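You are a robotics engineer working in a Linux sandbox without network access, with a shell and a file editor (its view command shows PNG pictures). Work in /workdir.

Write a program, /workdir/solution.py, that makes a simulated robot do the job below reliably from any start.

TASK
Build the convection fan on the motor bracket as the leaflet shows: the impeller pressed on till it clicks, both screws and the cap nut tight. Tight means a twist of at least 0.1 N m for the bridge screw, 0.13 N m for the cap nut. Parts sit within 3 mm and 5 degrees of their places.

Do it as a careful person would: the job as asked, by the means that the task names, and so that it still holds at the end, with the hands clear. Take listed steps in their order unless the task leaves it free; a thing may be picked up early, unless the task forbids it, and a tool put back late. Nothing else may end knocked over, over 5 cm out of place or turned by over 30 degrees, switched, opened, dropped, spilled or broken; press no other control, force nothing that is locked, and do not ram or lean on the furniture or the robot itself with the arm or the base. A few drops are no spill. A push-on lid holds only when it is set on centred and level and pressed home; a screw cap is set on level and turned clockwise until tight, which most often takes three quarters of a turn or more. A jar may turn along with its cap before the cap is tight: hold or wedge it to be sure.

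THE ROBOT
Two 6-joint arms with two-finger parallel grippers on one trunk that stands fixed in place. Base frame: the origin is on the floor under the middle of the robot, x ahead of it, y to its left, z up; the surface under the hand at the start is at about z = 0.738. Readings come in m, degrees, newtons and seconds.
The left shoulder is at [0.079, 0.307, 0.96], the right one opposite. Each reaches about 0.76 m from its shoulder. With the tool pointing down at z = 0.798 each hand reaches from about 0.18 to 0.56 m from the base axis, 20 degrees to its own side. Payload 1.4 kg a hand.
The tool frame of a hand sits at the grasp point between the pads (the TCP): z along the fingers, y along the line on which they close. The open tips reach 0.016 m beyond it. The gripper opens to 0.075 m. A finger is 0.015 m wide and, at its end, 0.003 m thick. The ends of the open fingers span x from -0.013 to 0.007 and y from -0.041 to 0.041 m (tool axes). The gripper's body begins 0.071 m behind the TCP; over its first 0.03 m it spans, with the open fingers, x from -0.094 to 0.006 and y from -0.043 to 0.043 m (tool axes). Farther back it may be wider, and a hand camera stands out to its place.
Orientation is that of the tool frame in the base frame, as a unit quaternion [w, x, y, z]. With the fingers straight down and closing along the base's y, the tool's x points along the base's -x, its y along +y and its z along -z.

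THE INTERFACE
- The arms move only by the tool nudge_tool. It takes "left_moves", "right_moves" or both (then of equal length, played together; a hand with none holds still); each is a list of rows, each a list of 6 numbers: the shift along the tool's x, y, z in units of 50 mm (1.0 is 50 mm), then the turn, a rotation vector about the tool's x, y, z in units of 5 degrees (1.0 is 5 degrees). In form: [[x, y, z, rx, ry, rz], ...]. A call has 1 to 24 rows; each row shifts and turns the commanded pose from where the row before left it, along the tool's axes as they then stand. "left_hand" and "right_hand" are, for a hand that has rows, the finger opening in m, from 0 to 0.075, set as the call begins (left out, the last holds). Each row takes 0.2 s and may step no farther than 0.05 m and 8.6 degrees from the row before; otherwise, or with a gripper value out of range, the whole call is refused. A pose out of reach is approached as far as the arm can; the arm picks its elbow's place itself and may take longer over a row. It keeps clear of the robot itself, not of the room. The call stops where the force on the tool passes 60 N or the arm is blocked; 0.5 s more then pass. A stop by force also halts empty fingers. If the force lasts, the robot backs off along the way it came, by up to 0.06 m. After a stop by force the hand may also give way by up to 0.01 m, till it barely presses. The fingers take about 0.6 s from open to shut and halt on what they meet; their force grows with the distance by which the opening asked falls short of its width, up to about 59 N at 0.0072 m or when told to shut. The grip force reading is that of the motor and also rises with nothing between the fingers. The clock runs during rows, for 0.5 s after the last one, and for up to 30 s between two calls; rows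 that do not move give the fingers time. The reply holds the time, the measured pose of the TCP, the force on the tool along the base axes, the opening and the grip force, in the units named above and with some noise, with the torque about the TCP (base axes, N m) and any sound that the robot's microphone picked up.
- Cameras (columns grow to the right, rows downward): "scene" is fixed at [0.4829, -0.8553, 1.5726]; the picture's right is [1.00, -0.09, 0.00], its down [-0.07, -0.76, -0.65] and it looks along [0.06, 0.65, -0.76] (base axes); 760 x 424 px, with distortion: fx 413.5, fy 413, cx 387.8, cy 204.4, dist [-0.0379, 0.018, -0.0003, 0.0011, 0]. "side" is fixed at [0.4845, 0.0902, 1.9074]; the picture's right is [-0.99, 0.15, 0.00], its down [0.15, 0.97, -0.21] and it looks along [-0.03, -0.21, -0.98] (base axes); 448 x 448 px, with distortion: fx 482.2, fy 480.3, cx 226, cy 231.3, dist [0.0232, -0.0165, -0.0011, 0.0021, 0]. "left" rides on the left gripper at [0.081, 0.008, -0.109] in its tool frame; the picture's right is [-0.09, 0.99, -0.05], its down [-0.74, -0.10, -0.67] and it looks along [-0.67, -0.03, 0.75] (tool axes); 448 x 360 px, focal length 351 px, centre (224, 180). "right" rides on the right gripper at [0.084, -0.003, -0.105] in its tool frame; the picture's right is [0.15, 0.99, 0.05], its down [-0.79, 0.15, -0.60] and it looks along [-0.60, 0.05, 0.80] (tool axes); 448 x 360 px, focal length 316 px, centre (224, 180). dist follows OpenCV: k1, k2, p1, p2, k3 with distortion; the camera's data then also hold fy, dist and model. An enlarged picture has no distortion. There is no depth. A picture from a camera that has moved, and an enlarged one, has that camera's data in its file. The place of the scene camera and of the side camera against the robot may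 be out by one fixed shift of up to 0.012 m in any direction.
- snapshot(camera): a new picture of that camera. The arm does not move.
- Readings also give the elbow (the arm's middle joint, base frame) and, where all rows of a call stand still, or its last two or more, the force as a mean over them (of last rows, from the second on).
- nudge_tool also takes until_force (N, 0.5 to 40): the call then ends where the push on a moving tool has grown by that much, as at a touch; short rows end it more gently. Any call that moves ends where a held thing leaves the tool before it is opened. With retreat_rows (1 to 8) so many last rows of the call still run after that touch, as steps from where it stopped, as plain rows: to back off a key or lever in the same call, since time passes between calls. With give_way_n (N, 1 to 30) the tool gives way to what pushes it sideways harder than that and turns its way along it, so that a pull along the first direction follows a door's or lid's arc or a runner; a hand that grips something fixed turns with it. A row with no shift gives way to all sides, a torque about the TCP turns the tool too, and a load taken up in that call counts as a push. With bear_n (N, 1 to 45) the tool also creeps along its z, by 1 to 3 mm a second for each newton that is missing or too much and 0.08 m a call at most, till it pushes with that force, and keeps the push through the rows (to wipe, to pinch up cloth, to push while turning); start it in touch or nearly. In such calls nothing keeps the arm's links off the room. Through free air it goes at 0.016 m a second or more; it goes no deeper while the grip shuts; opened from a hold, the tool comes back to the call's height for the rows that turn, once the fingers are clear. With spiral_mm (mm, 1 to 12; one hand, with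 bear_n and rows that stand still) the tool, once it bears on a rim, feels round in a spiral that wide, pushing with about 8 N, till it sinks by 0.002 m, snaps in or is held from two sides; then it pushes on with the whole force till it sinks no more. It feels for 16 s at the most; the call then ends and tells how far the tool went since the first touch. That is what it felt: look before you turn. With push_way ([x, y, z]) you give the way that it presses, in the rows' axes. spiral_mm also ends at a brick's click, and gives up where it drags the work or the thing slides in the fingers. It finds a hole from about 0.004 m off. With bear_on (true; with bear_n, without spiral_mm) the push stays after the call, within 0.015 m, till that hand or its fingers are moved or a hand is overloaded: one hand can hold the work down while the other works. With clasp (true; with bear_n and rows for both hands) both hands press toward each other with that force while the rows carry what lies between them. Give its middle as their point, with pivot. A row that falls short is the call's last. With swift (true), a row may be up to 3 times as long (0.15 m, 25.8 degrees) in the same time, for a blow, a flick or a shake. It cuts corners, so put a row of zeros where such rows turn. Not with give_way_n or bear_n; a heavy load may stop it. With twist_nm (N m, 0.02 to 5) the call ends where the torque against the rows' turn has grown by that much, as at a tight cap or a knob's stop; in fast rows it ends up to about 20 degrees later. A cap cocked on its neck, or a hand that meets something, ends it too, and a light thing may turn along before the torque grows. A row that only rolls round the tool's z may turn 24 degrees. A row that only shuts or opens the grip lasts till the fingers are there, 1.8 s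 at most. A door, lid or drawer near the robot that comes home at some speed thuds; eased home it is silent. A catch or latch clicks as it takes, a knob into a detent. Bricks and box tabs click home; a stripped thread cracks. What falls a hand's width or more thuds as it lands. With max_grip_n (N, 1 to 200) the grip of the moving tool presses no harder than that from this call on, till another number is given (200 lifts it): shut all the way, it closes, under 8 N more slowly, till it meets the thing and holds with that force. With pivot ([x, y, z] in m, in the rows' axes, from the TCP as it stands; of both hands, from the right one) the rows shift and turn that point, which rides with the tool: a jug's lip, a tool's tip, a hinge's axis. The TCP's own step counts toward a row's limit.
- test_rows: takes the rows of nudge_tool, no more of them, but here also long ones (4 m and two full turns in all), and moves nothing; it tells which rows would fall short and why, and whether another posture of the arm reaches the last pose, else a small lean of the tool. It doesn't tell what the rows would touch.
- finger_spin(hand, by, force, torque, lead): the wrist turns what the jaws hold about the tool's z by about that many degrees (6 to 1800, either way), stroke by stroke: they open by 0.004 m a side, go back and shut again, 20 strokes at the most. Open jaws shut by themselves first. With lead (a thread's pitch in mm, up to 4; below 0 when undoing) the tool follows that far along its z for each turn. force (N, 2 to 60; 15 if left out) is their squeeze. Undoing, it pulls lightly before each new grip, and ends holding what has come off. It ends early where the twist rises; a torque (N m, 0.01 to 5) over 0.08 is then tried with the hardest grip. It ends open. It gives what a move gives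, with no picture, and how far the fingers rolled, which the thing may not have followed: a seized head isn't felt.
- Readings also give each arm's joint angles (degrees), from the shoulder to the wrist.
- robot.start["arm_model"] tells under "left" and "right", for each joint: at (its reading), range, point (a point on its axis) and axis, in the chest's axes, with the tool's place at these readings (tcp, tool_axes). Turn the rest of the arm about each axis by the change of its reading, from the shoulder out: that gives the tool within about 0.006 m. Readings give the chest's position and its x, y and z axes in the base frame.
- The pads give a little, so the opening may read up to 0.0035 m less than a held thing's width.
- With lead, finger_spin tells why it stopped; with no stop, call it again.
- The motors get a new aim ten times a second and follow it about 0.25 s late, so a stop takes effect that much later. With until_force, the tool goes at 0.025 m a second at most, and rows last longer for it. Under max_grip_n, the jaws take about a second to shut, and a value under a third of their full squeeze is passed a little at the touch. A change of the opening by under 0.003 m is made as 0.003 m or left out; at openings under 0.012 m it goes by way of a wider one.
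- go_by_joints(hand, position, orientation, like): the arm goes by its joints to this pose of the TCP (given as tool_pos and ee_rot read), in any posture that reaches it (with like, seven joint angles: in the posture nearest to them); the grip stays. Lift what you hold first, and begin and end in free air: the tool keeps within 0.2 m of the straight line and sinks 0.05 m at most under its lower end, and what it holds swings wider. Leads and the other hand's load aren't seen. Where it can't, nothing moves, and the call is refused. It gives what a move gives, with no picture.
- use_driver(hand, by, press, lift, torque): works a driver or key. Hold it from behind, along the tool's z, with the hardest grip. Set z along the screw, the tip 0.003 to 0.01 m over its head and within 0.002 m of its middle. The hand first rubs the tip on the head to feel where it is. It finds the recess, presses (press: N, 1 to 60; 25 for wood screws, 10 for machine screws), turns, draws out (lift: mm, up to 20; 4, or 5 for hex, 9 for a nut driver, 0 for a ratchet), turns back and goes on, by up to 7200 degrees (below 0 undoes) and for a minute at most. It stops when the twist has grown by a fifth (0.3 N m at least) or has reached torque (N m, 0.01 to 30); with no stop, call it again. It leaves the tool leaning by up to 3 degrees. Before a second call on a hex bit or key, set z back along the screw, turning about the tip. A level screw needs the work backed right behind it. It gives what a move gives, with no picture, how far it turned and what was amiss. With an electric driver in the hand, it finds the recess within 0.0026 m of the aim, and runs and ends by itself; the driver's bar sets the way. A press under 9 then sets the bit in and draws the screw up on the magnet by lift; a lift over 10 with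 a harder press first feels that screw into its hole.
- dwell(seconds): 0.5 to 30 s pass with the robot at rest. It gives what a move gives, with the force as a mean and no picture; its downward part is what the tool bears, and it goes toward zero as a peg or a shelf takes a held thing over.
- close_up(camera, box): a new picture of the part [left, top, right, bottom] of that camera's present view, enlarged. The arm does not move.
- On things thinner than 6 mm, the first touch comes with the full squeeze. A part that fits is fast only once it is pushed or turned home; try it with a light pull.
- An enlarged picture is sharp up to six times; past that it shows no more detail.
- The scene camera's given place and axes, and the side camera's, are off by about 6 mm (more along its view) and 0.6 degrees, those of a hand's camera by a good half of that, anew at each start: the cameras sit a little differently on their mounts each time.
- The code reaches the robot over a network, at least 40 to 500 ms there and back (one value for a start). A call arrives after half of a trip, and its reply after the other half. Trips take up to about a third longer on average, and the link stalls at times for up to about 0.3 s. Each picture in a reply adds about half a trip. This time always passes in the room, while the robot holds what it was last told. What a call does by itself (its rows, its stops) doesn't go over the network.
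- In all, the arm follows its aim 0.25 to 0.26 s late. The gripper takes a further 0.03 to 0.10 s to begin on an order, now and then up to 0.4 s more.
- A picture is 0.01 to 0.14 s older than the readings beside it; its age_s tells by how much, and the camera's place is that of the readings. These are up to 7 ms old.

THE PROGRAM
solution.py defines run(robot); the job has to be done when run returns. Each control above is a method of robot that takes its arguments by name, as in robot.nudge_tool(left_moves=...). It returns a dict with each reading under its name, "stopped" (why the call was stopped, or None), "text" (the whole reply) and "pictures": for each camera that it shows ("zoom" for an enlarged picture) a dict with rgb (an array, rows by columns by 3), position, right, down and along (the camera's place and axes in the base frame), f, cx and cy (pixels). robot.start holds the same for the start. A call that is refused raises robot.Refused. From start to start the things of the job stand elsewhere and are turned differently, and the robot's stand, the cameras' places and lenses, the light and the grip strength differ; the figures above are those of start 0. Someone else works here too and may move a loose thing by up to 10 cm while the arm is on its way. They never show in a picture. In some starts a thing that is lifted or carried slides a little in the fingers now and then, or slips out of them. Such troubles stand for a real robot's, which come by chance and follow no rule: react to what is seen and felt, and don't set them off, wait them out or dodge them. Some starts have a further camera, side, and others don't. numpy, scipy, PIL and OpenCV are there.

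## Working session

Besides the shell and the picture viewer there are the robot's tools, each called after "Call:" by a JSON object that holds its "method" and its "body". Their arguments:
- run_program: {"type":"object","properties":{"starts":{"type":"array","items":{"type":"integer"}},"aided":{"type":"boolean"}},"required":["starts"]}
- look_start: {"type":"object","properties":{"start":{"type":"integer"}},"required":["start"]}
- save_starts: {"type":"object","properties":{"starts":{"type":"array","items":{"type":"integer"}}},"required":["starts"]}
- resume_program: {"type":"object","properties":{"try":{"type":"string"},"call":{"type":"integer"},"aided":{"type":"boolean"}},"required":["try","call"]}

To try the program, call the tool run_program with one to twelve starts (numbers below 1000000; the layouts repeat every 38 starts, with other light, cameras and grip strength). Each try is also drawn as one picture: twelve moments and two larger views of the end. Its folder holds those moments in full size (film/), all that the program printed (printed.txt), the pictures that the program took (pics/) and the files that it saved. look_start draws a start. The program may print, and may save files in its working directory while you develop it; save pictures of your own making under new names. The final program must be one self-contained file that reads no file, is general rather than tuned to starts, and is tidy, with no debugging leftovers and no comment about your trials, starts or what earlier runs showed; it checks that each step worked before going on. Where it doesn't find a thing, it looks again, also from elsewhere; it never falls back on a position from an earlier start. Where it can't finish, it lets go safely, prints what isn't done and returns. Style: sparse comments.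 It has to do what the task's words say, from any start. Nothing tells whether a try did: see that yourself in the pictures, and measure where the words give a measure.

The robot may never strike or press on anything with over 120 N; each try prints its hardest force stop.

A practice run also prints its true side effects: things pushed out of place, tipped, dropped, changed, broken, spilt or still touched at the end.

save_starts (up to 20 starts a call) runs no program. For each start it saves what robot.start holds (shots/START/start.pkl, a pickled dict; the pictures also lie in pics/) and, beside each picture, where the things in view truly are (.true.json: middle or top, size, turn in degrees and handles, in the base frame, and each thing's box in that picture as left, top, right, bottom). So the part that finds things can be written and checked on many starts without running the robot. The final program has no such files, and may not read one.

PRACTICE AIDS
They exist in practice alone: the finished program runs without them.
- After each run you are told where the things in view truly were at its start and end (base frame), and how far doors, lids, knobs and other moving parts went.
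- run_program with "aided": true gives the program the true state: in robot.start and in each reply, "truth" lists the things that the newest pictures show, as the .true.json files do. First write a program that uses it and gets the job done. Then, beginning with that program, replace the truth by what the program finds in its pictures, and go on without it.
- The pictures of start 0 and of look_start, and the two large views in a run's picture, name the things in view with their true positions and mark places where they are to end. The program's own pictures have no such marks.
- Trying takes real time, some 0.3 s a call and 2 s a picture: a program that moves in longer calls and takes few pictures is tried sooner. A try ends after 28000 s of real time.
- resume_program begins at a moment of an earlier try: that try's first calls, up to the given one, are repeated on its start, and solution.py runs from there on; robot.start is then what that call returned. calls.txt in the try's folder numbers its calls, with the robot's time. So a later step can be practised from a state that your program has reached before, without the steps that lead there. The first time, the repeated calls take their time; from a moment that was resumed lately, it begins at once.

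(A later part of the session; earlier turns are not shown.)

View /workdir/pics/m.png

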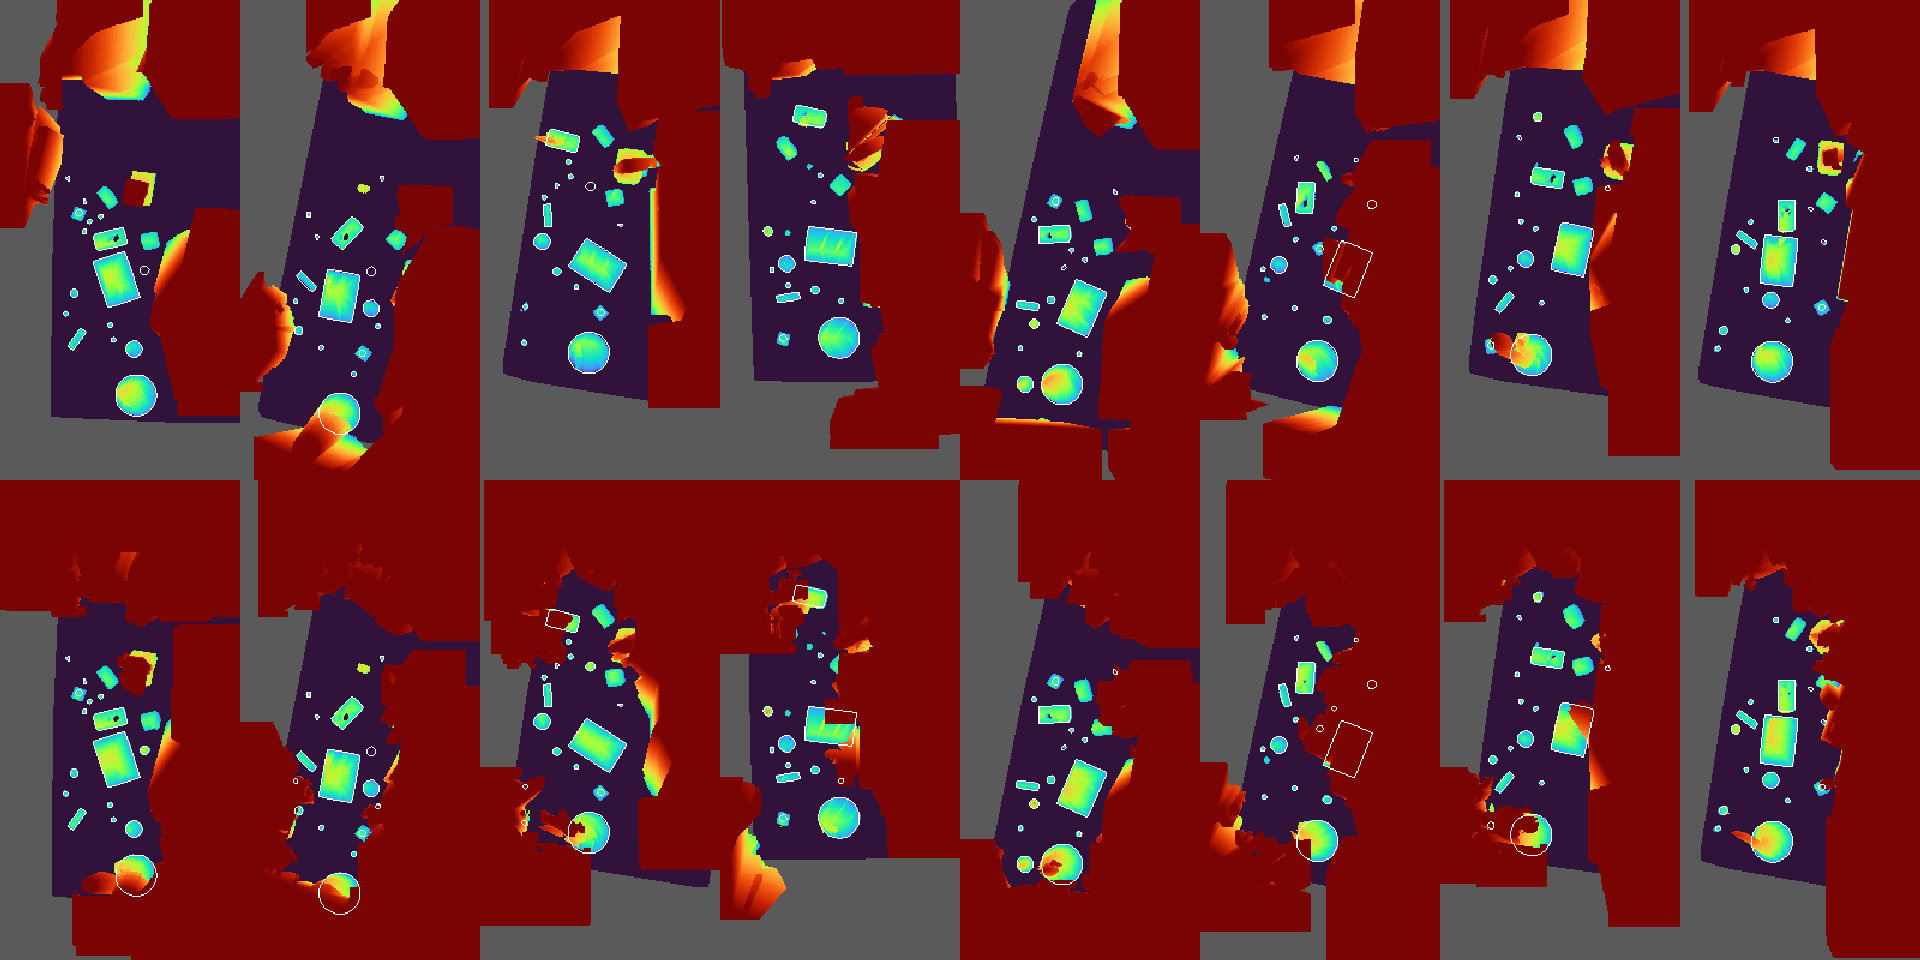

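```bash
cd /workdir && wc -l src/*.py dev/*.py && cat build.sh && cat src/a_geom.py src/b_shapes.py src/c_parts.py
```

```text
   134 src/a_geom.py
   108 src/b_shapes.py
    56 src/c_parts.py
   183 src/d_vision.py
   100 src/e_belief.py
   254 src/f_arm.py
   108 src/g_world.py
   101 src/h_space.py
   193 src/i_plan.py
   306 src/j_skills.py
   184 src/k_find.py
    38 dev/base0.py
    82 dev/base1.py
    42 dev/cal.py
    33 dev/cal2.py
  1727 dev/core.py
   103 dev/debug.py
    24 dev/det.py
    24 dev/dims.py
    46 dev/dims2.py
    18 dev/e1.py
    11 dev/e10.py
    22 dev/e11.py
    10 dev/e12.py
    21 dev/e13.py
    21 dev/e14.py
    18 dev/e15.py
    18 dev/e16.py
    22 dev/e17.py
    28 dev/e18.py
    27 dev/e2.py
    33 dev/e3.py
    31 dev/e4.py
    33 dev/e5.py
    29 dev/e6.py
    32 dev/e7.py
    30 dev/e8.py
    25 dev/e9.py
    23 dev/fake.py
  1830 dev/lib.py
     2 dev/off.py
    14 dev/one.py
    98 dev/vis0.py
  6242 total
#!/bin/bash
cd /workdir; cat src/*.py > dev/core.py; cat dev/core.py dev/debug.py > dev/lib.py
if [ -n "$1" ]; then cat dev/lib.py "$@" > solution.py; else cp dev/core.py solution.py; fi
python3 -m py_compile solution.py
"""Builds the convection fan. Lengths are in metres, except the part drawings, which are in millimetres."""
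import itertools
from collections import Counter

import cv2
import numpy as np
from numpy.linalg import inv, norm, solve
from scipy.spatial import ConvexHull, cKDTree
from scipy.spatial.transform import Rotation

MM = 1e-3
DEG = np.pi / 180
UP = np.array([0.0, 0.0, 1.0])


class Trouble(Exception):
    """A step did not work out."""


# ---------------------------------------------------------------- geometry

def rot(vector):
    return cv2.Rodrigues(np.array(vector, float))[0]


def pose(place=(0, 0, 0), axes=None):
    T = np.eye(4)
    T[:3, 3] = place
    if axes is not None:
        T[:3, :3] = axes
    return T


def yawed(angle, place=(0, 0, 0)):
    return pose(place, rot(UP * angle))


def yaw_of(T):
    return np.arctan2(T[1, 0], T[0, 0])


def bearing(vector):
    return np.arctan2(vector[1], vector[0])


def wrap(angle, period=2 * np.pi):
    return (angle + period / 2) % period - period / 2


def apply(T, points):
    return np.asarray(points, float) @ T[:3, :3].T + T[:3, 3]


def twist(x):
    return pose(x[:3], rot(x[3:]))


def untwist(T):
    w = np.array([T[2, 1] - T[1, 2], T[0, 2] - T[2, 0], T[1, 0] - T[0, 1]]) / 2
    if T[0, 0] + T[1, 1] + T[2, 2] < 2.9999:
        w = Rotation.from_matrix(T[:3, :3]).as_rotvec()
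    return np.concatenate([T[:3, 3], w])


def angle_between(a, b):
    return np.arctan2(norm(np.cross(a, b)), np.dot(a, b))


def swing(a, b):
    """The least rotation that takes direction a to direction b."""
    axis = np.cross(a, b)
    return rot(axis / max(norm(axis), 1e-12) * angle_between(a, b))


def between(A, B, share):
    turn = untwist(inv(A) @ B)[3:]
    return pose(A[:3, 3] + share * (B[:3, 3] - A[:3, 3]), A[:3, :3] @ rot(turn * share))


def hand_axes(heading, tilt=0.0, lean=0.0):
    """Fingers down, then tilted toward the heading and leant to its side."""
    return rot(UP * heading) @ rot([lean, 0, 0]) @ rot([0, -tilt, 0]) @ np.diag([-1.0, 1.0, -1.0])


# ---------------------------------------------------------------- kinematics

JOINT_AXES = np.array([[0, 0, 1], [0, 1, 0], [0, 1, 0], [0, 1, 0], [0, 0, -1], [1, 0, 0]], float)
LINKS = np.array([[0.02, 0, 0], [0, 0, 0.264], [0.245, 0, 0.06], [0.074, 0, 0], [0, 0, 0], [0.1663, 0, -0.044]])
FLANGE = np.array([[0, 0, 1], [0, 1, 0], [-1, 0, 0]], float)
LOWEST = np.array([-100, -60, -63, -85, -84, -115]) * DEG
HIGHEST = np.array([100, 110, 80, 85, 84, 115]) * DEG


def chain(q, base):
    """The joints' places and axes, and the tool's pose."""
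    p, R, places, axes = base, np.eye(3), [], []
    for axis, link, angle in zip(JOINT_AXES, LINKS, q):
        places.append(p)
        axes.append(R @ axis)
        R = R @ rot(axis * angle)
        p = p + R @ link
    return np.array(places), np.array(axes), pose(p, R @ FLANGE)


def forward(q, base):
    return chain(q, base)[2]


def jacobian(q, base, point=(0, 0, 0)):
    places, axes, T = chain(q, base)
    return np.vstack([np.cross(axes, apply(T, point) - places).T, axes.T])


def inverse(T, base):
    R = T[:3, :3] @ FLANGE.T
    wrist = T[:3, 3] - R @ LINKS[5] - base
    q1 = bearing(wrist)
    M = rot(-UP * q1) @ R
    pitch, q5 = np.arctan2(-M[2, 0], M[0, 0]), -np.arcsin(np.clip(M[1, 0], -1, 1))
    q6 = np.arctan2(-M[1, 2], M[1, 1])
    r = np.hypot(wrist[0], wrist[1]) - LINKS[0, 0] - LINKS[3, 0] * np.cos(pitch)
    z = wrist[2] + LINKS[3, 0] * np.sin(pitch)
    a, b = LINKS[1, 2], np.hypot(LINKS[2, 0], LINKS[2, 2])
    bend = np.arccos(min(1.0, max(-1.0, (r * r + z * z - a * a - b * b) / (2 * a * b))))
    q2 = np.arctan2(r, z) - np.arctan2(b * np.sin(bend), a + b * np.cos(bend))
    q3 = bend - np.arctan2(LINKS[2, 0], LINKS[2, 2])
    return np.array([q1, q2, q3, pitch - q2 - q3, q5, q6])


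def slack(q):
    """How far the nearest joint is from its end."""
    return min((q - LOWEST).min(), (HIGHEST - q).min())


# ---------------------------------------------------------------- shapes

def spread(length, gap, least, most):
    n = int(np.clip(length / gap, least, most))
    return (np.arange(n) + 0.5) / max(n, 1)


class Lines:
    """Straight edges that hide nothing."""
    solid, tone = False, None

    def __init__(self, pairs):
        self.pairs = np.array(pairs, float) * MM

    def edges(self, eye, gap):
        points, ways = [], []
        for a, b in self.pairs:
            length = norm(b - a)
            share = spread(length, gap, 0, 24)[:, None]
            points.append(a + share * (b - a))
            ways.append(0 * share + (b - a) / length)
        return np.vstack(points), np.vstack(ways)


class Hull:
    """A convex solid round some corners."""

    def __init__(self, corners):
        self.corners = np.array(corners, float) * MM
        self.planes = np.unique(ConvexHull(self.corners).equations.round(9), axis=0)

    def distance(self, points):
        return (self.planes[:, :3] @ points.T + self.planes[:, 3:]).max(0)

    def hides(self, eye, points, margin):
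        rate = (points - eye) @ self.planes[:, :3].T + 1e-15
        t = (margin - self.planes[:, 3] - self.planes[:, :3] @ eye) / rate
        return np.where(rate < 0, t, 0).max(1) < np.where(rate > 0, t, 1).min(1).clip(max=1)


class Box(Hull, Lines):
    solid = True

    def __init__(self, xs, ys, zs, tone=None, turn=0.0):
        corners = np.array(list(itertools.product(xs, ys, zs)), float) @ rot(UP * turn).T
        Hull.__init__(self, corners)
        Lines.__init__(self, [corners[[i, i | bit]] for i in range(8) for bit in (1, 2, 4) if not i & bit])
        self.tone = tone

    def skin(self, gap):
        sides = self.corners[[4, 2, 1]] - self.corners[0]
        grid = np.array(list(itertools.product(*(np.linspace(0, 1, int(norm(s) / gap) + 2) for s in sides))))
        return self.corners[0] + grid[((grid == 0) | (grid == 1)).any(1)] @ sides


class Round:
    """An upright cylinder; without height, a mere circle."""

    def __init__(self, radius, zs, tone=None, x=0.0, bore=0.0):
        self.radius, self.bore, self.tone = radius * MM, bore * MM, tone
        self.low, self.high = np.broadcast_to(zs, 2) * MM
        self.centre = np.array([x * MM, 0, 0])
        self.solid = self.high > self.low

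    def circle(self, radius, z, gap):
        a = spread(2 * np.pi * radius, gap, 8, 56) * 2 * np.pi
        out = np.column_stack([np.cos(a), np.sin(a), 0 * a])
        return self.centre + radius * out + UP * z, out[:, [1, 0, 2]] * [-1, 1, 0]

    def edges(self, eye, gap):
        parts = [self.circle(r, self.high, gap) for r in (self.radius, self.bore) if r]
        offset = eye - self.centre
        if self.solid and norm(offset[:2]) > self.radius:
            parts.append(self.circle(self.radius, self.low, gap))
            seen = (self.high - self.low) * norm(offset[:2]) / norm(offset)
            z = self.low + spread(seen, gap, 0, 20)[:, None] * (self.high - self.low)
            for side in (1, -1):
                a = bearing(offset) + side * np.arccos(self.radius / norm(offset[:2]))
                parts.append((self.centre + self.radius * np.array([np.cos(a), np.sin(a), 0]) + z * UP, 0 * z + UP))
        return np.vstack([p[0] for p in parts]), np.vstack([p[1] for p in parts])

    def hides(self, eye, points, margin):
        ray, e = points - eye, (eye - self.centre)[:2]
        a, b = (ray[:, :2] ** 2).sum(1) + 1e-15, ray[:, :2] @ e
        half = np.sqrt(np.maximum(b * b - a * (e @ e - (self.radius + margin) ** 2), 0))
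        ends = np.sort((np.array([[self.low - margin], [self.high + margin]]) - eye[2]) / (ray[:, 2] + 1e-15), 0)
        enter, leave = np.maximum((-b - half) / a, ends[0]).clip(0), np.minimum((-b + half) / a, ends[1]).clip(max=1)
        half = np.sqrt(np.maximum(b * b - a * (e @ e - self.bore ** 2), 0))
        return (enter < leave) & ((enter < (-b - half) / a) | (leave > (-b + half) / a))

    def skin(self, gap):
        rings = [(self.radius, z) for z in np.linspace(self.low, self.high, int((self.high - self.low) / gap) + 2)]
        rings += [(r, self.high) for r in np.arange(self.radius - gap, self.bore, -gap)]
        return np.vstack([self.circle(r, z, gap)[0] for r, z in rings])


def path(*corners):
    return Lines(list(zip(corners, corners[1:])))


def patch(xs, ys, z):
    return path(*[(xs[i], ys[j], z) for i, j in ((0, 0), (0, 1), (1, 1), (1, 0), (0, 0))])


def vanes(count, radii, half, zs, tone):
    return [Box(radii, (-half, half), zs, tone, 2 * np.pi * k / count) for k in range(count)]


# ---------------------------------------------------------------- part drawings

DRAWINGS = {
    'bracket': [Box((-79.7, 79.7), (-54.8, 54.8), (4, 7), 'grey'), patch((25, 75.2), (-48.5, -39.4), 7),
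                Round(10.95, (7, 18), 'brass', bore=4.2), Round(3.95, (7, 33.8), 'brass', -55),
                Round(4.35, (7, 58), 'steel', 26, 2.55), Round(4.35, (7, 58), 'steel', -26, 2.55)],
    'rotor': [Round(4, (0.7, 16), 'steel'), Round(15, (15.9, 34), 'steel'), Round(14, 35), Round(4, (35, 64.2), 'steel'),
              Round(3, (65, 107.4), 'steel'), Round(2.9, (107.2, 117.2), 'steel'), Round(2, 118.7)],
    'long spacer': [Round(8, (0, 16), 'blue', bore=5.1)],
    'stator': [Box((-36, 36), (-27, 27), (0, 20), 'black'), Round(16.1, 20), Round(4.85, 20, x=26),
               Round(4.85, 20, x=-26), Box((39, 66), (-17, 17), (2, 27), 'copper'),
               Box((36, 64), (19, 27), (0, 20), 'black'), Box((36, 64), (-27, -19), (0, 20), 'black'),
               Box((37.7, 68), (17, 19), (0, 29)), Box((37.7, 68), (-19, -17), (0, 29))],
    'short spacer': [Round(8, (0, 12), 'brass', bore=5.1)],
    'bush': [Round(8, (0, 10.5), 'white', bore=4.4)],
    'bridge': [Box((-37, 37), (-11, 11), (0, 9), 'grey'), Round(8.95, 9, 'brass', bore=4.15),
               Round(3.15, 9, x=26), Round(3.15, 9, x=-26)],
    'screw': [Round(2.9, (1.5, 12.2), 'steel'), Round(2, 0), Round(5.5, (12.2, 15.4), 'steel'), Round(4.45, 16.4)],
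    'disc': [Round(27, (0, 1.5), 'white'), Round(8, (1.5, 12), 'white', bore=3.25)] + vanes(6, (14, 25.9), 0.62, (1.5, 11), 'white'),
    'collar': [Round(8, (0, 12), 'black', bore=3.3)],
    'impeller': [Round(68, (0, 2), 'black'), Round(11.9, (2, 15), 'black', bore=3.1)] + vanes(8, (42, 67.3), 0.5, (2, 18), 'black'),
    'washer': [Round(11, (0, 4), 'red', bore=3.3)],
    'nut': [Round(13.2, (0, 12), 'brass')],
    'rest': [Box((-19.3, 19.3), (-19.3, 19.3), (0, 4)), Box((-19.3, 19.3), (-5.8, 5.8), (4, 12))],
}
SYMMETRY = {'bracket': 360 * DEG, 'stator': 360 * DEG, 'bridge': 180 * DEG, 'rest': 180 * DEG, 'disc': 60 * DEG,
            'impeller': 45 * DEG}
LYING_SCREW = pose([0, 0, 2.45 * MM], rot([0, 76 * DEG, 0]))
RINGS = ('long spacer', 'short spacer', 'bush', 'collar')
WEIGHTS = {'bracket': 6.0, 'stator': 4.0, 'rotor': 1.3, 'impeller': 1.0, 'bridge': 0.4, 'nut': 0.3}

# Where a part may be gripped: x and z of the point between the pads, the width, the floor under the tips, a cost.
GRIPS = {'bracket': [(0, 13, 22, 7, 0), (26, 40, 9, 7, 1), (-26, 40, 9, 7, 1)],
         'rotor': [(0, 53, 8, 0, 0), (0, 85, 6, 0, 1), (0, 25, 30, 0, 2)],
         'stator': [(16, 13, 54, 0, 0)], 'bridge': [(0, 5, 22, 0, 0), (14, 5, 22, 0, 0.5), (-14, 5, 22, 0, 0.5)],
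         'long spacer': [(0, 11, 16, 0, 0)], 'short spacer': [(0, 7, 16, 0, 0)], 'bush': [(0, 6, 16, 0, 0)],
         'collar': [(0, 7, 16, 0, 0)], 'screw': [(0, 13.8, 11, -1.3, 0)], 'disc': [(0, 7, 52, 0.5, 0)],
         'impeller': [(0, 9, 24, 2, 0)], 'washer': [(0, 2, 22, -3, 0), (0, 2, 22, -1.5, 1)], 'nut': [(0, 7, 26.5, 0, 0)]}

# A finger by height: z, the x of its back edge, its thickness.
FINGER = ((16.3, -5.1, 2.7), (1, -18.6, 5.4), (-11.1, -26.3, 7.55), (-29, -37.6, 14.85), (-44, -52, 21), (-68, -92, 24))
FRONT = 6


def finger_lines(width):
    half = width / MM / 2
    return [path(*[(back, side * half, z) for z, back, _ in FINGER[3::-1]], (FRONT, side * half, FINGER[0][0]),
                 *[(FRONT, side * (half + thick), z) for z, _, thick in FINGER[:5]]) for side in (1, -1)]


FINGER_HULLS = [Hull([(x, y, z) for z, back, thick in rows for x in (FRONT, back) for y in (0, thick)])
                for rows in (FINGER[:3], FINGER[2:5], FINGER[4:])]
HAND_HULLS = [Box((-94, 6), (-45, 45), (-92, -68)), Box((-92, -14), (-30, 30), (-200, -92)),
              Box((-118, -60), (-30, 30), (-200, -135))]
```

```bash
cd /workdir && cat src/d_vision.py src/e_belief.py
```

```text
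# ---------------------------------------------------------------- pictures

# The ranges of lightness, greenness and warmth against the bench.
TONES = {'bench': ((-0.6, 0.3), (-0.35, 1.2), (-0.09, 0.09)), 'dark': ((-9, -0.5), (-2.5, 0.1), (-0.12, 0.14)),
         'black': ((-9, -0.1), (-2.5, -0.5), (-0.12, 0.14)), 'steel': ((-9, 9), (-2.2, -0.35), (-0.1, 0.2)),
         'grey': ((-0.3, 9), (-2.2, -0.4), (-0.12, 0.16)), 'white': ((-0.15, 9), (-2.2, -0.35), (-0.1, 0.18)),
         'blue': ((-9, 9), (-9, 9), (-9, -0.14)), 'brass': ((-9, 9), (-0.3, 9), (0.2, 9)),
         'copper': ((-9, 9), (-9, 0.6), (0.25, 9)), 'red': ((-0.7, 9), (-9, -1.3), (0.25, 9))}


class View:
    """A picture, freed of distortion, and the frame of the camera that took it."""

    def __init__(self, picture, frame):
        self.frame, self.f = frame, picture['f']
        self.centre = np.array([picture['cx'], picture['cy']]) - 0.5
        self.rgb = np.asarray(picture['rgb'], np.uint8)
        if 'dist' in picture:
            ideal = np.array([[self.f, 0, self.centre[0]], [0, self.f, self.centre[1]], [0, 0, 1]])
            lens = ideal.copy()
            lens[1, 1] = picture.get('fy', self.f)
            self.rgb = cv2.undistort(self.rgb, lens, np.array(picture['dist'], float), None, ideal)
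        self.size = np.array(self.rgb.shape[1::-1])
        self.soft = cv2.GaussianBlur(self.rgb.astype(np.float32) + 25, (0, 0), 0.7)
        self.maps = {}

    def pixels(self, points):
        return points[..., :2] / np.maximum(points[..., 2:], 1e-3) * self.f + self.centre

    def inside(self, pixels, border=3):
        return ((pixels > border) & (pixels < self.size - 1 - border)).all(-1)

    def project(self, T, points, ways):
        """Pixels and normals of edge points."""
        u = self.pixels(apply(T, points))
        t = self.pixels(apply(T, points + ways * 1e-5)) - u
        return u, t[:, ::-1] * [1, -1] / (norm(t, axis=1)[:, None] + 1e-15)

    def nearest_edges(self, u, normals, reach):
        """For each pixel, the offset along its normal to the likeliest edge, and that edge's clearness."""
        steps = np.arange(-2 * reach - 2, 2 * reach + 3) * 0.5
        line = u[:, None] + steps[None, :, None] * normals[:, None]
        along = normals[:, None, ::-1] * [-1, 1]
        colour = sum(cv2.remap(self.soft, (line + k * along).astype(np.float32), None, cv2.INTER_CUBIC,
                               borderMode=cv2.BORDER_REPLICATE) for k in (-2.4, -1.2, 0, 1.2, 2.4))
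        slope = norm(colour[:, 2:] - colour[:, :-2], axis=2) / colour.mean((1, 2))[:, None]
        before, here, after, steps = slope[:, :-2], slope[:, 1:-1], slope[:, 2:], steps[2:-2]
        clear = ((here > before) & (here >= after)) * here ** 2 / (here ** 2 + 0.05 ** 2)
        rows, best = np.arange(len(u)), (clear * here ** 0.25 * np.exp(-2 * (steps / reach) ** 2)).argmax(1)
        a, b, c = before[rows, best], here[rows, best], after[rows, best]
        return steps[best] + np.clip(0.25 * (a - c) / np.minimum(a - 2 * b + c, -1e-6), -0.25, 0.25), clear[rows, best]

    def edge_maps(self, shrink):
        """Eight maps of how clearly an edge with that normal runs through each pixel."""
        if shrink not in self.maps:
            image = cv2.GaussianBlur(np.log(self.soft), (0, 0), 0.5 * shrink)[::shrink, ::shrink]
            gx, gy = cv2.Sobel(image, -1, 1, 0) / 8, cv2.Sobel(image, -1, 0, 1) / 8
            xx, xy, yy = (gx * gx).sum(2), (gx * gy).sum(2), (gy * gy).sum(2)
            maps = []
            for a in np.arange(8) * np.pi / 8:
                across = xx * np.cos(a) ** 2 + xy * np.sin(2 * a) + yy * np.sin(a) ** 2
                clear = across / (across + 5 * (xx + yy - across) + 0.3 * cv2.dilate(xx + yy, None) + 0.025 ** 2)
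                clear = clear.astype(np.float32)
                maps.append(cv2.GaussianBlur(clear, (0, 0), 0.8) - 0.5 * cv2.blur(clear, (15, 15)))
            self.maps[shrink] = np.array(maps)
        return self.maps[shrink]

    def tones(self):
        """For each tone, the pixels that have it, judged against the green bench round them."""
        red, green, blue = cv2.split(np.log(self.soft - 13))
        colour = np.dstack([(red + green + blue) / 3, green - (red + blue) / 2, (red - blue) / 2])
        small = cv2.resize(colour, None, fx=0.25, fy=0.25, interpolation=cv2.INTER_AREA)
        bare = (small[..., 1] > 0.09) & (abs(small[..., 2]) < 0.17)
        usual = np.median(small[bare], 0) if bare.mean() > 0.02 else np.array([4.8, 0.2, 0], np.float32)
        bare = ((small[..., 1] > 0.62 * usual[1]) & (abs(small[..., 2] - usual[2]) < 0.12))[..., None]
        sums = cv2.GaussianBlur(np.dstack([small * bare, bare]), (0, 0), 10)
        ground = cv2.resize((sums[..., :3] + 0.02 * usual) / (sums[..., 3:] + 0.02), colour.shape[1::-1])
        colour -= ground
        colour[..., 1] /= ground[..., 1]
        tones = {tone: cv2.inRange(colour, *zip(*ranges)) > 0 for tone, ranges in TONES.items()}
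        tones['steel'] |= tones['dark']
        tones['black'] |= tones['dark']
        return tones

    def slide(self, u, normals, reach, shrink):
        """How well an outline matches at each shift up to reach: the shifts and their scores."""
        maps, n = self.edge_maps(shrink), int(np.ceil(reach / shrink))
        kinds = np.round(np.arctan2(normals[:, 1], normals[:, 0]) / np.pi * 8).astype(int) % 8
        total = np.zeros((2 * n + 1, 2 * n + 1), np.float32)
        for kind, (x, y) in zip(kinds, np.round(u / shrink).astype(int).tolist()):
            x0, y0 = max(x - n, 0), max(y - n, 0)
            piece = maps[kind, y0:max(y + n + 1, 0), x0:max(x + n + 1, 0)]
            if piece.size:
                total[y0 - y + n:y0 - y + n + piece.shape[0], x0 - x + n:x0 - x + n + piece.shape[1]] += piece
        return np.stack(np.meshgrid(*[np.arange(-n, n + 1) * shrink] * 2), -1), total / len(u)


def outline(shapes, T, gap):
    """Points and directions of the edges that a camera sees of shapes at pose T in its frame."""
    eye = inv(T)[:3, 3]
    edges = [shape.edges(eye, gap) for shape in shapes]
    points, ways = np.vstack([e[0] for e in edges]), np.vstack([e[1] for e in edges])
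    keep = ~covered(shapes, eye, points, -0.03 * MM)
    return points[keep], ways[keep]


def covered(shapes, eye, points, margin):
    hidden = np.zeros(len(points), bool)
    for shape in shapes:
        if getattr(shape, 'solid', True):
            hidden |= shape.hides(eye, points, margin)
    return hidden


def pixel_rates(view, T, points, normals):
    """How the pixels move along their normals with a twist of the thing."""
    p = apply(T, points)
    pull = np.column_stack([normals, -(normals * p[:, :2]).sum(1) / p[:, 2]]) * (view.f / p[:, 2:]) @ T[:3, :3]
    return np.hstack([pull, np.cross(points, pull)])


class Fit:
    """The pose in a camera's frame at which a drawing best matches the picture's edges, near an expected pose."""

    def __init__(self, view, shapes, T, expected, spread_, hidden, reaches):
        self.T, self.expected, self.score, self.count = T, expected, 0.0, 0
        stiff = inv(spread_ + np.eye(6) * 1e-12)
        for k, reach in enumerate(reaches):
            scale = view.f / T[2, 3]
            if k % 3 == 0:
                points, ways = outline(shapes, T, 4 / scale)
                keep = view.inside(view.pixels(apply(T, points))) & ~hidden(apply(T, points))
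                points, ways, self.share = points[keep], ways[keep], keep.mean()
                if len(points) < 10:
                    return
            u, normals = view.project(T, points, ways)
            miss, clear = view.nearest_edges(u, normals, reach)
            rates, home, x = pixel_rates(view, T, points, normals), untwist(inv(T) @ expected), np.zeros(6)
            noise = np.hypot(0.3, 0.07 * MM * scale)
            width = max(reach / 4, 1.3 * noise)
            ray = np.append(points.mean(0) - inv(T)[:3, 3], np.zeros(3)) * 0.12 * MM * scale / norm(u.std(0))
            left = miss
            for _ in range(4):
                weight = clear / (1 + (left / width) ** 2) ** 1.5 / noise ** 2 / (1.5 + len(u) / 80)
                info, pull = rates.T @ (rates * weight[:, None]), rates.T @ (weight * miss)
                sizing = np.outer(ray, ray) / (1 + ray @ info @ ray)  # a small error of size looks like one of distance
                self.info, self.pull = info - info @ sizing @ info, pull - info @ sizing @ pull
                x = solve(self.info + stiff, self.pull + stiff @ home)
                left = miss - rates @ (x + sizing @ (pull - info @ x))
            T = T @ twist(x)
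        self.T, self.pull, self.count = T, self.pull - self.info @ x, len(u)
        self.score = np.mean(clear * (abs(left) < 0.5 + 1.2 * noise))
        self.strain = (home - x) @ stiff @ (home - x)

    def good(self, least):
        return self.score > least and self.strain < 40 and self.count > 24


def match(view, shapes, guesses, hidden):
    """Searches round each guessed pose, as far as its spread allows, and gives the best Fit or None."""
    starts = []
    for T, spread_ in guesses:
        points, ways = outline(shapes, T, 4 * T[2, 3] / view.f)
        rates = pixel_rates(view, T, np.tile(points.mean(0), (2, 1)), np.eye(2))
        blur = rates @ spread_ @ rates.T + np.eye(2)
        reach = min(3.5 * np.sqrt(np.linalg.eigvalsh(blur)[1]), 200)
        u, normals = view.project(T, points, ways)
        keep = view.inside(u, -reach / 3) & ~hidden(apply(T, points))
        if keep.sum() < 10:
            continue
        shrink = int(np.clip(np.ptp(u[keep], axis=0).max() / 70, 1, max(1, min(reach / 8, 3))))
        shifts, score = view.slide(u[keep], normals[keep], reach, shrink)
        score -= 0.004 * ((shifts @ inv(blur)) * shifts).sum(-1)
        peaks = score >= cv2.dilate(score, np.ones((5, 5), np.uint8))
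        for k in np.argsort(-score[peaks])[:2]:
            step = spread_ @ rates.T @ solve(blur, shifts[peaks][k])
            starts.append((score[peaks][k], T @ twist(step), T, spread_, shrink))
    starts.sort(key=lambda start: -start[0])
    fits = [Fit(view, shapes, T, home, spread_, hidden, (3 + 2 * shrink, 2 + 2 * shrink, 3 + shrink, 4, 3, 3))
            for score, T, home, spread_, shrink in starts[:min(2 + len(guesses) // 3, 6)] if score > 0.7 * starts[0][0]]
    return max((fit for fit in fits if fit.count), key=lambda fit: fit.score - 0.003 * fit.strain, default=None)


# ---------------------------------------------------------------- what is known

class Belief:
    """One Kalman filter over the errors of the arms, the cameras and the places of the things."""

    def __init__(self):
        self.x, self.P = np.zeros(0), np.zeros((0, 0))

    def add(self, deviations):
        slots = list(range(len(self.x), len(self.x) + len(deviations)))
        self.x, self.P = np.pad(self.x, (0, len(slots))), np.pad(self.P, (0, len(slots)))
        self.P[slots, slots] = np.square(deviations)
        return slots

    def fade(self, slots, keep, noise):
        self.x[slots] *= keep
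        self.P[slots] *= keep
        self.P[:, slots] *= keep
        self.P[np.ix_(slots, slots)] += noise

    def slopes(self, quantity, slots):
        value, H = quantity(), []
        for slot in slots:
            self.x[slot] += 1e-6
            H.append((quantity() - value) / 1e-6)
            self.x[slot] -= 1e-6
        return value, np.array(H).T

    def relation(self, a, b):
        """The pose of frame b in frame a, and its covariance."""
        T, slots = inv(a.pose()) @ b.pose(), sorted(set(a.slots()) ^ set(b.slots()))
        H = self.slopes(lambda: untwist(inv(a.pose() @ T) @ b.pose()), slots)[1]
        return T, H @ self.P[np.ix_(slots, slots)] @ H.T

    def learn(self, quantity, slots, info, pull=0.0):
        """Takes in that the quantity is about zero, with that information matrix."""
        before = self.x.copy()
        for _ in range(2):
            value, H = self.slopes(quantity, slots)
            PH = self.P[:, slots] @ H.T
            gain = PH @ inv(np.eye(len(value)) + info @ H @ PH[slots])
            self.x = before + gain @ (pull - info @ (value + H @ (before - self.x)[slots]))
        self.P -= gain @ info @ PH.T
        self.P = (self.P + self.P.T) / 2


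def deviations(across, up, tilt, turn):
    return np.array([across * MM, across * MM, up * MM, tilt * DEG, tilt * DEG, turn * DEG])


class Frame:
    """A pose, known with some error, against a parent frame."""

    def __init__(self, belief, parent, T, errors):
        self.belief, self.parent, self.T, self.own = belief, parent, T, belief.add(errors)

    def fix(self, parent, T):
        self.parent, self.T = parent, inv(parent.pose()) @ T
        self.belief.fade(self.own, 0, 0)

    def doubt(self, errors, axes=np.eye(3), pivot=np.zeros(3)):
        """The covariance of errors along axes of the base frame and about a point of this one."""
        M = np.kron(np.eye(2), self.pose()[:3, :3].T @ axes)
        M[:3, 3:] = np.cross(pivot, M[3:, 3:].T).T
        return M @ np.diag(np.square(errors)) @ M.T

    def loosen(self, doubt):
        self.T = self.local()
        self.belief.x[self.own] = 0
        self.belief.fade(self.own, 1, doubt)

    def local(self):
        return self.T @ twist(self.belief.x[self.own])

    def pose(self):
        return self.local() if self.parent is None else self.parent.pose() @ self.local()

    def place(self, point=(0, 0, 0)):
        return apply(self.pose(), point)

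    def slots(self):
        return self.own + ([] if self.parent is None else self.parent.slots())


class Thing(Frame):
    def __init__(self, kind, shapes, *placing):
        super().__init__(*placing)
        self.kind, self.shapes, self.weight = kind, shapes, WEIGHTS.get(kind, 0)
        self.skin = np.vstack([shape.skin(5 * MM) for shape in shapes if shape.solid])
        self.middle = (self.skin.min(0) + self.skin.max(0)) / 2
        self.height = self.skin[:, 2].max()
        self.size = norm(self.skin - self.middle, axis=1).max()

    def turns(self, most):
        """Steps of turning about the vertical through its middle, as far as they make it look different."""
        up, step = self.pose()[2, :3], np.clip(6 * MM / self.size, 5 * DEG, 15 * DEG)
        n = int(round(min(most, SYMMETRY.get(self.kind, 0) / 2 if abs(up[2]) > 0.9 else np.pi) / step))
        return [pose(self.middle, rot(up * k * step)) @ pose(-self.middle) for k in range(-n, n + 1)]
```

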